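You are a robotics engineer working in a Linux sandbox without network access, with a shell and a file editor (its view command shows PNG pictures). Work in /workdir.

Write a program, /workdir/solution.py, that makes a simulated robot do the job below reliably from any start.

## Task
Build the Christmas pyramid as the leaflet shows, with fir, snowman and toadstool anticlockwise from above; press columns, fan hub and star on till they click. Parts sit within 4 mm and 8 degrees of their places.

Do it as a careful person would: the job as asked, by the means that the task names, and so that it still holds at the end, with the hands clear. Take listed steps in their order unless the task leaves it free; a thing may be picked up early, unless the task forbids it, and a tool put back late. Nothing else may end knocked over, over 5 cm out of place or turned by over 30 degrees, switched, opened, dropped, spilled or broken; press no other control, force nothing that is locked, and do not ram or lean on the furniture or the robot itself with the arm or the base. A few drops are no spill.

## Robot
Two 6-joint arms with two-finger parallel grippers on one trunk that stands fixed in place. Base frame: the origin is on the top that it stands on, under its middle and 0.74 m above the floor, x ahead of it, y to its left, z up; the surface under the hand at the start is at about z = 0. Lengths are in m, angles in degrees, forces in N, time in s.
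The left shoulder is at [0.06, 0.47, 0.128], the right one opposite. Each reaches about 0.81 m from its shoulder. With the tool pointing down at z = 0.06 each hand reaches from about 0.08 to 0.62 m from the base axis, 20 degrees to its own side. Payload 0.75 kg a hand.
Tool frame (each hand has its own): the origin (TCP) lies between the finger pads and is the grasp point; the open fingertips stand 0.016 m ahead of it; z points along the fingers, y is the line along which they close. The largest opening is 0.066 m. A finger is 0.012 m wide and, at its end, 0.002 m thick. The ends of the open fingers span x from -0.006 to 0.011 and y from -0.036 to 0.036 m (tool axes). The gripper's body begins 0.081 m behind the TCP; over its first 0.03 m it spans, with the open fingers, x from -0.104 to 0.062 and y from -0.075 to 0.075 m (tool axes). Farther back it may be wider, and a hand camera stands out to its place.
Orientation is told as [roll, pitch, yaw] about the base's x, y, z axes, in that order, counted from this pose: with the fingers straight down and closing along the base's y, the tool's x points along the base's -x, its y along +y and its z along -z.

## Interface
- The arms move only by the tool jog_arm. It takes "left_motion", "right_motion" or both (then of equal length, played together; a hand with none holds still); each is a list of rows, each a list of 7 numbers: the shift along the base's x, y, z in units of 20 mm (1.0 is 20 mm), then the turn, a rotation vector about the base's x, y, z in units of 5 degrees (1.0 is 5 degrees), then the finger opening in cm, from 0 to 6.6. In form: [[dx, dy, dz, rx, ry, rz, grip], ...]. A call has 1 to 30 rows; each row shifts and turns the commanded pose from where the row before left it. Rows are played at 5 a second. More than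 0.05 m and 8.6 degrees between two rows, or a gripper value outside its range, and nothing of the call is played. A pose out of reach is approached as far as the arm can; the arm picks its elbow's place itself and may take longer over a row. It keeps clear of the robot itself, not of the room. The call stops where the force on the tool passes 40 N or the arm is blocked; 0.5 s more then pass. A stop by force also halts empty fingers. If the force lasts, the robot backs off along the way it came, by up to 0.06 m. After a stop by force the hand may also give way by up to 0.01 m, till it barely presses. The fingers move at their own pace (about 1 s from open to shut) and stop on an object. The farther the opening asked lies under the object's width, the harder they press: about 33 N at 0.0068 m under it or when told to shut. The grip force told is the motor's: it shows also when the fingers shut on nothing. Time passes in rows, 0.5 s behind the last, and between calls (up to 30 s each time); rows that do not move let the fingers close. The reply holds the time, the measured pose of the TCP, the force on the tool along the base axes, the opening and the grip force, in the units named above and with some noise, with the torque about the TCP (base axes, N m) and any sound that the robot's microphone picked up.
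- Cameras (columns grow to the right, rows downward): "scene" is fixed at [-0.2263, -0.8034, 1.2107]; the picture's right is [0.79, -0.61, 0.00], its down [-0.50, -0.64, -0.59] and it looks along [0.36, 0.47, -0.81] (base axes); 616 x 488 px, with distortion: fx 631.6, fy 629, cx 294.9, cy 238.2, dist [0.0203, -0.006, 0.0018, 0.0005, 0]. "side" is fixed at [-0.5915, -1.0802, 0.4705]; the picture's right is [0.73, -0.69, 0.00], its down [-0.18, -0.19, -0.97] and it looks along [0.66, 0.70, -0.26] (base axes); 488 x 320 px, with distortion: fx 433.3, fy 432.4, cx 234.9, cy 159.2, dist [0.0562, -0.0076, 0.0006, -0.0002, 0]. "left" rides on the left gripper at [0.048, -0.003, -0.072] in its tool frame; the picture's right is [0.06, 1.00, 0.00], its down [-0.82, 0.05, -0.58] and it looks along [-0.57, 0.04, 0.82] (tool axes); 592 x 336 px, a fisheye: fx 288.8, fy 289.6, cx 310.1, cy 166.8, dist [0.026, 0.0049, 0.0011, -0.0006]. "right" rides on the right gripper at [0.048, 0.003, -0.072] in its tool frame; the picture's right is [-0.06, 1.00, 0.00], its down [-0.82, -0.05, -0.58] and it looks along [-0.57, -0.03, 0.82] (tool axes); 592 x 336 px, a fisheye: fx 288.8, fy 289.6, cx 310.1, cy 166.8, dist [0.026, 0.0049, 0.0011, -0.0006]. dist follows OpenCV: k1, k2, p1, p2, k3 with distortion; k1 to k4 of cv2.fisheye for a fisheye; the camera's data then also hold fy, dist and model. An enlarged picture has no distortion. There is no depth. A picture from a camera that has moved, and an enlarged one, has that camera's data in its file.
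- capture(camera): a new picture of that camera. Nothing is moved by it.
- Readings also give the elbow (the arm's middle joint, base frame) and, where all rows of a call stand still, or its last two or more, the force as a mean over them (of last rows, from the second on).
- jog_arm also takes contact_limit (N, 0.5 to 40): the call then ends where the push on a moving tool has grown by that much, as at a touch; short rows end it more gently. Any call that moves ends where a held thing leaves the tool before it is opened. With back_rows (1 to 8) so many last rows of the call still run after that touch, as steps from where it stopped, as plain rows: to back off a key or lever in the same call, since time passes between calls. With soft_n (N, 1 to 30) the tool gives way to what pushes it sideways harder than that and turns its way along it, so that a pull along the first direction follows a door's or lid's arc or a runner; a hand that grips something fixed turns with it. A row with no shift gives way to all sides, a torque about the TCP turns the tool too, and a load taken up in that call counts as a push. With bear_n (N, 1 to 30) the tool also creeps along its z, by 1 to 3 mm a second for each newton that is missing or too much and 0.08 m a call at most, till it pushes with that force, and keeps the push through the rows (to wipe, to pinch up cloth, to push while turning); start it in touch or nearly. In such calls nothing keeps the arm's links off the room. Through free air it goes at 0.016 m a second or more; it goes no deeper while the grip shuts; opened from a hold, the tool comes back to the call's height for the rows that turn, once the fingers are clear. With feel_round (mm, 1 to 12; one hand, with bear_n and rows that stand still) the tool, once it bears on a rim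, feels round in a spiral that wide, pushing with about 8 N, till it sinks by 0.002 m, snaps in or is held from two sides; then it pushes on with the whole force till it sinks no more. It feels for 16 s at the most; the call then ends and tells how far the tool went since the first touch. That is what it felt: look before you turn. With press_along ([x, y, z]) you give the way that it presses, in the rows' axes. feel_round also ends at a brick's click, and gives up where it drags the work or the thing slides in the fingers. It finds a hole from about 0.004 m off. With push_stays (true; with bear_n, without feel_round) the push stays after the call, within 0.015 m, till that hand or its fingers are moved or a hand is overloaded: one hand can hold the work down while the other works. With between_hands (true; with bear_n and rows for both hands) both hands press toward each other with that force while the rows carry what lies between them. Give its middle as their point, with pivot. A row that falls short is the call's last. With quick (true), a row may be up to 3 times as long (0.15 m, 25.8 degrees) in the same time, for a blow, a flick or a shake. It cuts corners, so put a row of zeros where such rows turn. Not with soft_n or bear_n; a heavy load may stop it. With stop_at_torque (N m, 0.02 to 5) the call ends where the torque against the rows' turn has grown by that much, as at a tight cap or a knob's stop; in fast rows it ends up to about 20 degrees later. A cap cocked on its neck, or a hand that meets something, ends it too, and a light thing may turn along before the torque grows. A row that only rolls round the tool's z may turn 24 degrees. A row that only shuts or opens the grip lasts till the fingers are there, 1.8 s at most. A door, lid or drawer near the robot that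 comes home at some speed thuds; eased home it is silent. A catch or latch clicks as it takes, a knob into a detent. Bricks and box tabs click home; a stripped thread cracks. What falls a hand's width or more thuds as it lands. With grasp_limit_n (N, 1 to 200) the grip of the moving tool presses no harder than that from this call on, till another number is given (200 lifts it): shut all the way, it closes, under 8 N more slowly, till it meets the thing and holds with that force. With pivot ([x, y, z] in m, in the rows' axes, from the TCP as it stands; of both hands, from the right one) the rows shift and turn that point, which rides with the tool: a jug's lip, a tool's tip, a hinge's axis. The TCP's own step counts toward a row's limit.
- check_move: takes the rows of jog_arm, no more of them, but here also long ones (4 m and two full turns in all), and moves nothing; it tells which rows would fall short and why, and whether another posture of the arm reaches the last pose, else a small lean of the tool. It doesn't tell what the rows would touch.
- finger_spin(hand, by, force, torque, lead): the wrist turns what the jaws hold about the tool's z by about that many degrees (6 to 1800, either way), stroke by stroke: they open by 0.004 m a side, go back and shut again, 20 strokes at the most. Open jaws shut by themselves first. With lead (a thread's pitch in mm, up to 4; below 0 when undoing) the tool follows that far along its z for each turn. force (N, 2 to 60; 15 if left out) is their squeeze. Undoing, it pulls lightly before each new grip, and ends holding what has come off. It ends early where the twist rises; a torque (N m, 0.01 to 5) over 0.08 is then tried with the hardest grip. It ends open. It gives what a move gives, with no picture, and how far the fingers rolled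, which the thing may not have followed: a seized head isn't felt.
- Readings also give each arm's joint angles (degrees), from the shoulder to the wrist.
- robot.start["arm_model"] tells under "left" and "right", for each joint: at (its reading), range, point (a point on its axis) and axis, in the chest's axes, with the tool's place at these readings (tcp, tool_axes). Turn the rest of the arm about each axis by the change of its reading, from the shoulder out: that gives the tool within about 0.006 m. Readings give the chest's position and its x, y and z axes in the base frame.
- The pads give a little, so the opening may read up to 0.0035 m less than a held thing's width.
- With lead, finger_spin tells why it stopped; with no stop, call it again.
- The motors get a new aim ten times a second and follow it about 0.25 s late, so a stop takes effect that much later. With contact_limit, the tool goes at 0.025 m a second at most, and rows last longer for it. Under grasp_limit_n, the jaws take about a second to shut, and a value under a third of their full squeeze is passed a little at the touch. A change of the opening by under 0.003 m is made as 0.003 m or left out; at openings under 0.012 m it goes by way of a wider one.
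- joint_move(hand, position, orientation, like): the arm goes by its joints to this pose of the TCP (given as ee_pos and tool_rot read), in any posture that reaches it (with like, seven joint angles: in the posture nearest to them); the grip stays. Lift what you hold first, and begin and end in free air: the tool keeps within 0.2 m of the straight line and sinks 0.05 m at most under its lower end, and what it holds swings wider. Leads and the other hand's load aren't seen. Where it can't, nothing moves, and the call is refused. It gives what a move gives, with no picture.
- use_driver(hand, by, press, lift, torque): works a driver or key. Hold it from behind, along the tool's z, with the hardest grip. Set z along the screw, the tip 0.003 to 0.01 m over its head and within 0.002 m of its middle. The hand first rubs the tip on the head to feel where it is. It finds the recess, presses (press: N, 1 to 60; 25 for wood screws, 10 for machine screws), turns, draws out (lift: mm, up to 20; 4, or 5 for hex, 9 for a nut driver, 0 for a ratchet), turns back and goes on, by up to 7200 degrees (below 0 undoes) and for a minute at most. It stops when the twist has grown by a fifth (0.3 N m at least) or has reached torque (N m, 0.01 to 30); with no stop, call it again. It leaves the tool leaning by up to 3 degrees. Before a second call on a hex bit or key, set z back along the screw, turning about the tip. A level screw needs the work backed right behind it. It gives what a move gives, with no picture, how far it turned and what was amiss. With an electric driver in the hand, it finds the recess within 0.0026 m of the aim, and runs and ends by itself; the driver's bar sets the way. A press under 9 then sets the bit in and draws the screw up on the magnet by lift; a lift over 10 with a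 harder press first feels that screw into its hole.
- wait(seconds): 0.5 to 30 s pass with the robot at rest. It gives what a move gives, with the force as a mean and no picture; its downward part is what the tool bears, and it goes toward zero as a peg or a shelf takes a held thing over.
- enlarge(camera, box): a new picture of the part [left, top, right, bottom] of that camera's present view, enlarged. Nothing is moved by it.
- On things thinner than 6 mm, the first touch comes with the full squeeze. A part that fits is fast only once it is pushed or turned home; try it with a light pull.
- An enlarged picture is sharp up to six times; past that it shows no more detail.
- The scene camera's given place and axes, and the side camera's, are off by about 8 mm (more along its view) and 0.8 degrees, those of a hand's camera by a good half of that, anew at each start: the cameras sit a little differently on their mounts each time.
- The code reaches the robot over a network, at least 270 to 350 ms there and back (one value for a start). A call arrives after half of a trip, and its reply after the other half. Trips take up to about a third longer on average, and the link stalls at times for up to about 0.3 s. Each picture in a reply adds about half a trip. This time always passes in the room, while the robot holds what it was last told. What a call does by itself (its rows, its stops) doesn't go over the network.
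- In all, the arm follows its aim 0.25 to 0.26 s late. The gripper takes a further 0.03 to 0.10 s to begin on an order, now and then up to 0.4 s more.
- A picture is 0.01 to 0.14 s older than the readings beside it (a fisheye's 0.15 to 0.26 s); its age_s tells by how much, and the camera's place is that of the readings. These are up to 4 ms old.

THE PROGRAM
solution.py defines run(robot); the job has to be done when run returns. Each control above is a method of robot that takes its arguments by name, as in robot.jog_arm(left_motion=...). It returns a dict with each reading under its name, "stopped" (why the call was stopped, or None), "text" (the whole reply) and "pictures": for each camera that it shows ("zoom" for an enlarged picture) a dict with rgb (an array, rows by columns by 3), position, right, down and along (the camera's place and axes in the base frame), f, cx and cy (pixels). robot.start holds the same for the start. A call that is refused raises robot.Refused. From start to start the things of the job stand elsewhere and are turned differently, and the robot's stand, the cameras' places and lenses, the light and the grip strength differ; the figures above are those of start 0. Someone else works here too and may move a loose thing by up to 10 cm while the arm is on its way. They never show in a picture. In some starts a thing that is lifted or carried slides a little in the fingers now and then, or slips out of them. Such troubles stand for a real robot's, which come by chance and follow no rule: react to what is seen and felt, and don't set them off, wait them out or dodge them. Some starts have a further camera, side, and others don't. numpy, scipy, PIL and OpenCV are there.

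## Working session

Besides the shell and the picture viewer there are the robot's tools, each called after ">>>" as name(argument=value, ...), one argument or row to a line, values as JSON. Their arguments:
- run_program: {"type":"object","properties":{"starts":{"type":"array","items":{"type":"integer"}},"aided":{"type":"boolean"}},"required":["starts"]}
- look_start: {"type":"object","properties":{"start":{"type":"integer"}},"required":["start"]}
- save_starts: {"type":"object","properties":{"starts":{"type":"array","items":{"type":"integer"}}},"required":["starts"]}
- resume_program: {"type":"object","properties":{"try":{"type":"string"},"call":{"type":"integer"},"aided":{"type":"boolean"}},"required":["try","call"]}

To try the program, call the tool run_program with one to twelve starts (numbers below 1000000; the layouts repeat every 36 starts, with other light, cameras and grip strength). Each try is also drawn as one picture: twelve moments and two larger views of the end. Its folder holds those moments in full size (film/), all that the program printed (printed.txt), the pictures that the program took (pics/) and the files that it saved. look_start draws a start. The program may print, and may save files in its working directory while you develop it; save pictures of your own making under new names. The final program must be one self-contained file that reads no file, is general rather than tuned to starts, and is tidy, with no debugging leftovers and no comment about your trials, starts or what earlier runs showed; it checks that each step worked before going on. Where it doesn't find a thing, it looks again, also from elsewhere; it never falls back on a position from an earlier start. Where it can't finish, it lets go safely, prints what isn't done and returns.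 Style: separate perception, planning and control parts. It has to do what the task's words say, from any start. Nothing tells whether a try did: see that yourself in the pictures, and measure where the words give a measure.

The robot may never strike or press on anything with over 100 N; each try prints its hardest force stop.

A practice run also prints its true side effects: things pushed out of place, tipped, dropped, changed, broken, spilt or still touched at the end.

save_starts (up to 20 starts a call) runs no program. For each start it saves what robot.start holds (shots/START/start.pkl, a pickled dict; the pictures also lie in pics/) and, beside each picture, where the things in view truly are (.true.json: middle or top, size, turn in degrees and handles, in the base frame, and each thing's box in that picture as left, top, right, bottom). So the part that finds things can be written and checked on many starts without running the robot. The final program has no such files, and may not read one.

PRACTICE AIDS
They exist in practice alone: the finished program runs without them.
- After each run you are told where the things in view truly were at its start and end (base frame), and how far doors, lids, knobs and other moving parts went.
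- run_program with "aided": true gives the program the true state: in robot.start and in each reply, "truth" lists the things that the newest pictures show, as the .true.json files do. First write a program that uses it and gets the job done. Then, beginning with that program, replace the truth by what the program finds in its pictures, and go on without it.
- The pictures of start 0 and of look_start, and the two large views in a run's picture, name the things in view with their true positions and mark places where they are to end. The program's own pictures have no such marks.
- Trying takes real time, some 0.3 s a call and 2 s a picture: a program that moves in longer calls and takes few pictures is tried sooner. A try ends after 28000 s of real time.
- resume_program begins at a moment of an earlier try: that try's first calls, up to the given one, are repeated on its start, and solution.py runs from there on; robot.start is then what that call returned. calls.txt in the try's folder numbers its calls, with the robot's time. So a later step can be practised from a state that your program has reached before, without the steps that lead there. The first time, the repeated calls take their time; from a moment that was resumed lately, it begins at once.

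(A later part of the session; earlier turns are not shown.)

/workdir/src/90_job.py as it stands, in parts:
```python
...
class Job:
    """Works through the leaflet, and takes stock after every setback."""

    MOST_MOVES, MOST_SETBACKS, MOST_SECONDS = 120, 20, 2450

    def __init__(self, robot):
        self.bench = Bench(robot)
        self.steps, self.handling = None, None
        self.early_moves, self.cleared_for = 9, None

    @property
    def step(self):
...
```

View /tmp/setA.png

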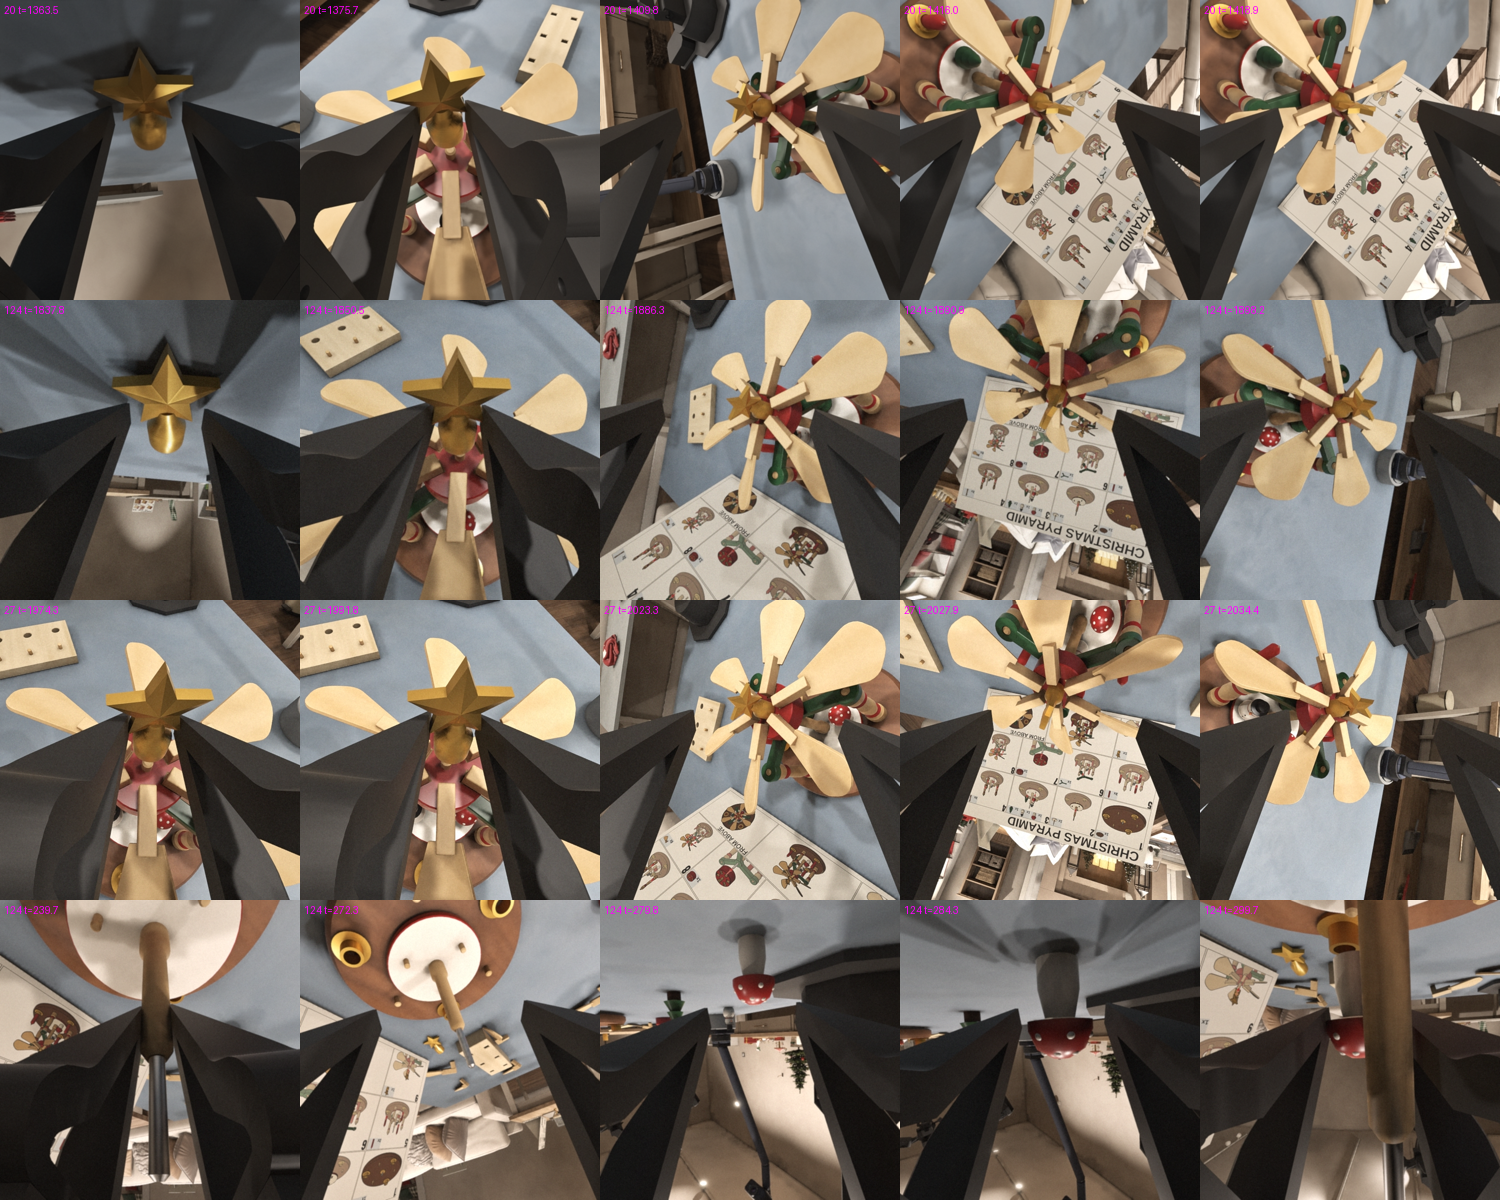

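View /tmp/setB.png

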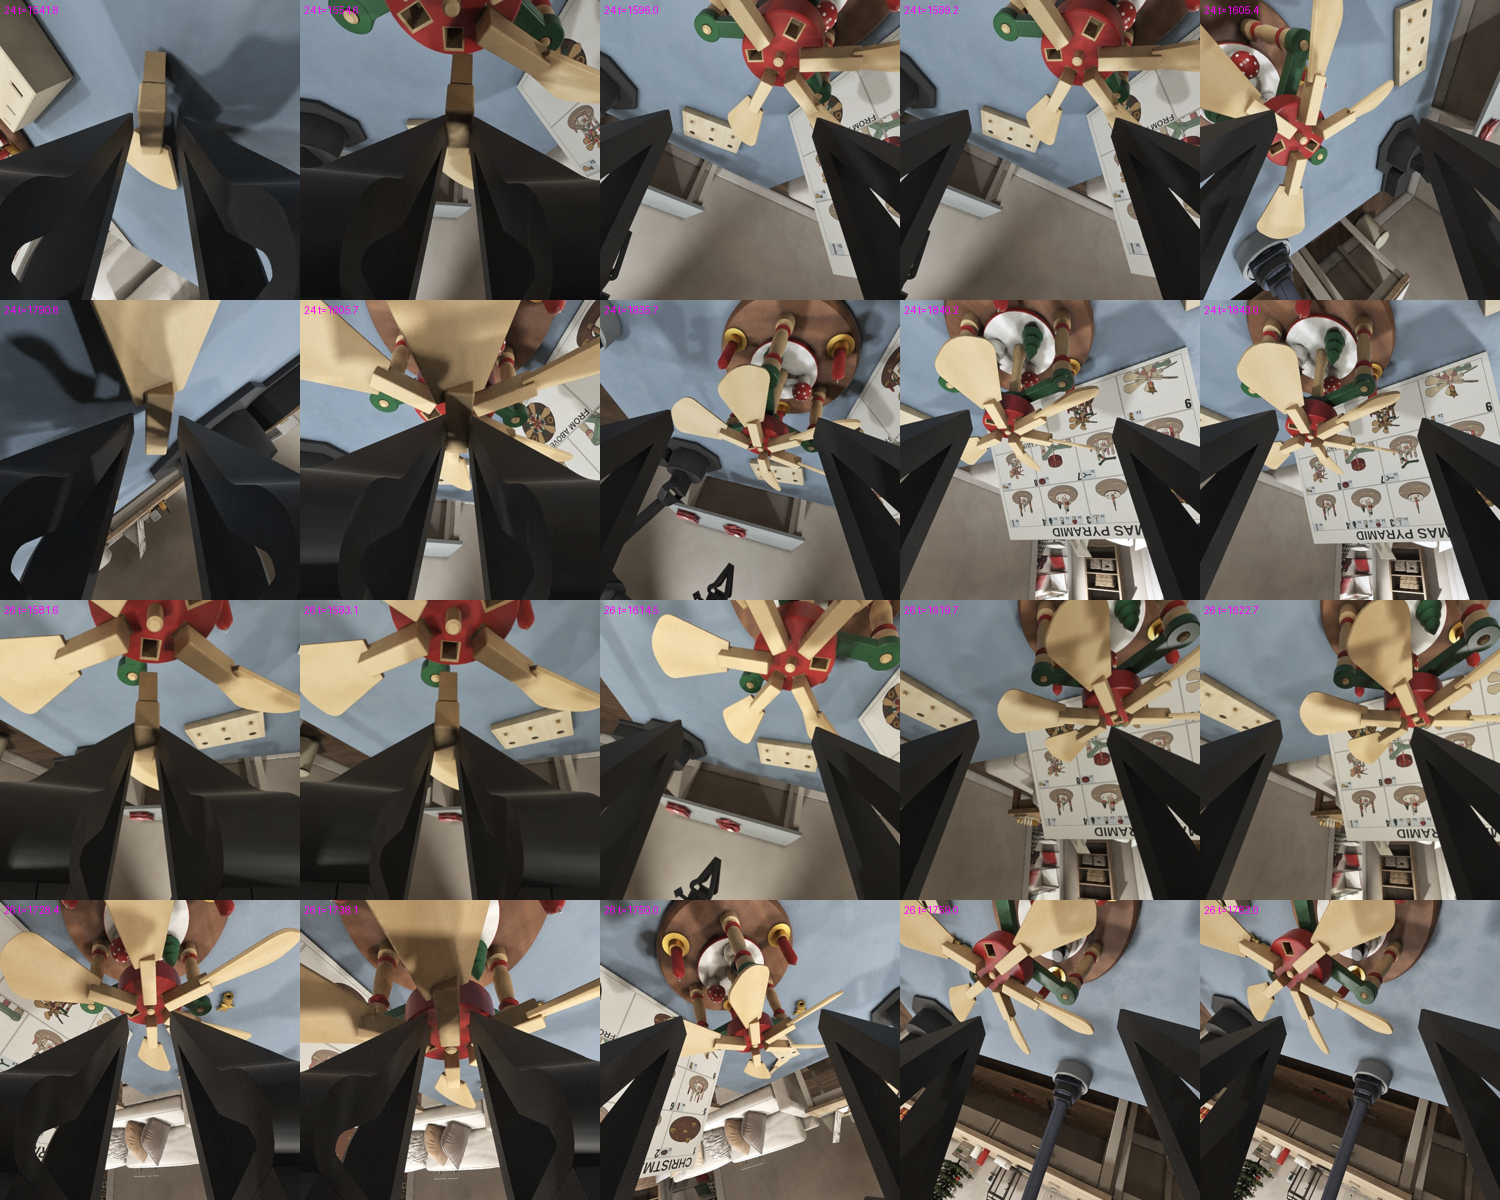

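```bash
cd /workdir; sed -i 's/MOST_MOVES, MOST_SETBACKS, MOST_SECONDS = 120, 20, 2450/MOST_MOVES, MOST_SETBACKS, MOST_SECONDS = 120, 20, 6000/' src/90_job.py solution.py
diff runs/037_start20/solution.py solution.py
mkdir -p /tmp/alone && cp solution.py /tmp/alone/ && cd /tmp/alone && python3 -c "import solution; print('imports alone:', callable(solution.run), solution.Job.MOST_SECONDS)"
grep -nE "open\(\s*['\"]|np\.load|pickle|imread|imwrite|\.save\(|truth" /workdir/solution.py; echo "file/truth uses: $?"; grep -nE "^(import|from) " /workdir/solution.py
```

```text
2442c2442
<     MOST_MOVES, MOST_SETBACKS, MOST_SECONDS = 120, 20, 2450
---
>     MOST_MOVES, MOST_SETBACKS, MOST_SECONDS = 120, 20, 6000
imports alone: True 6000
file/truth uses: 1
3:import copy
4:from collections import namedtuple
5:from contextlib import contextmanager, suppress
6:from functools import cached_property, lru_cache
7:from itertools import product
9:import cv2
10:import numpy as np
11:from scipy.ndimage import gaussian_filter
12:from scipy.spatial import ConvexHull
13:from scipy.spatial.distance import cdist
14:from scipy.spatial.transform import Rotation
```

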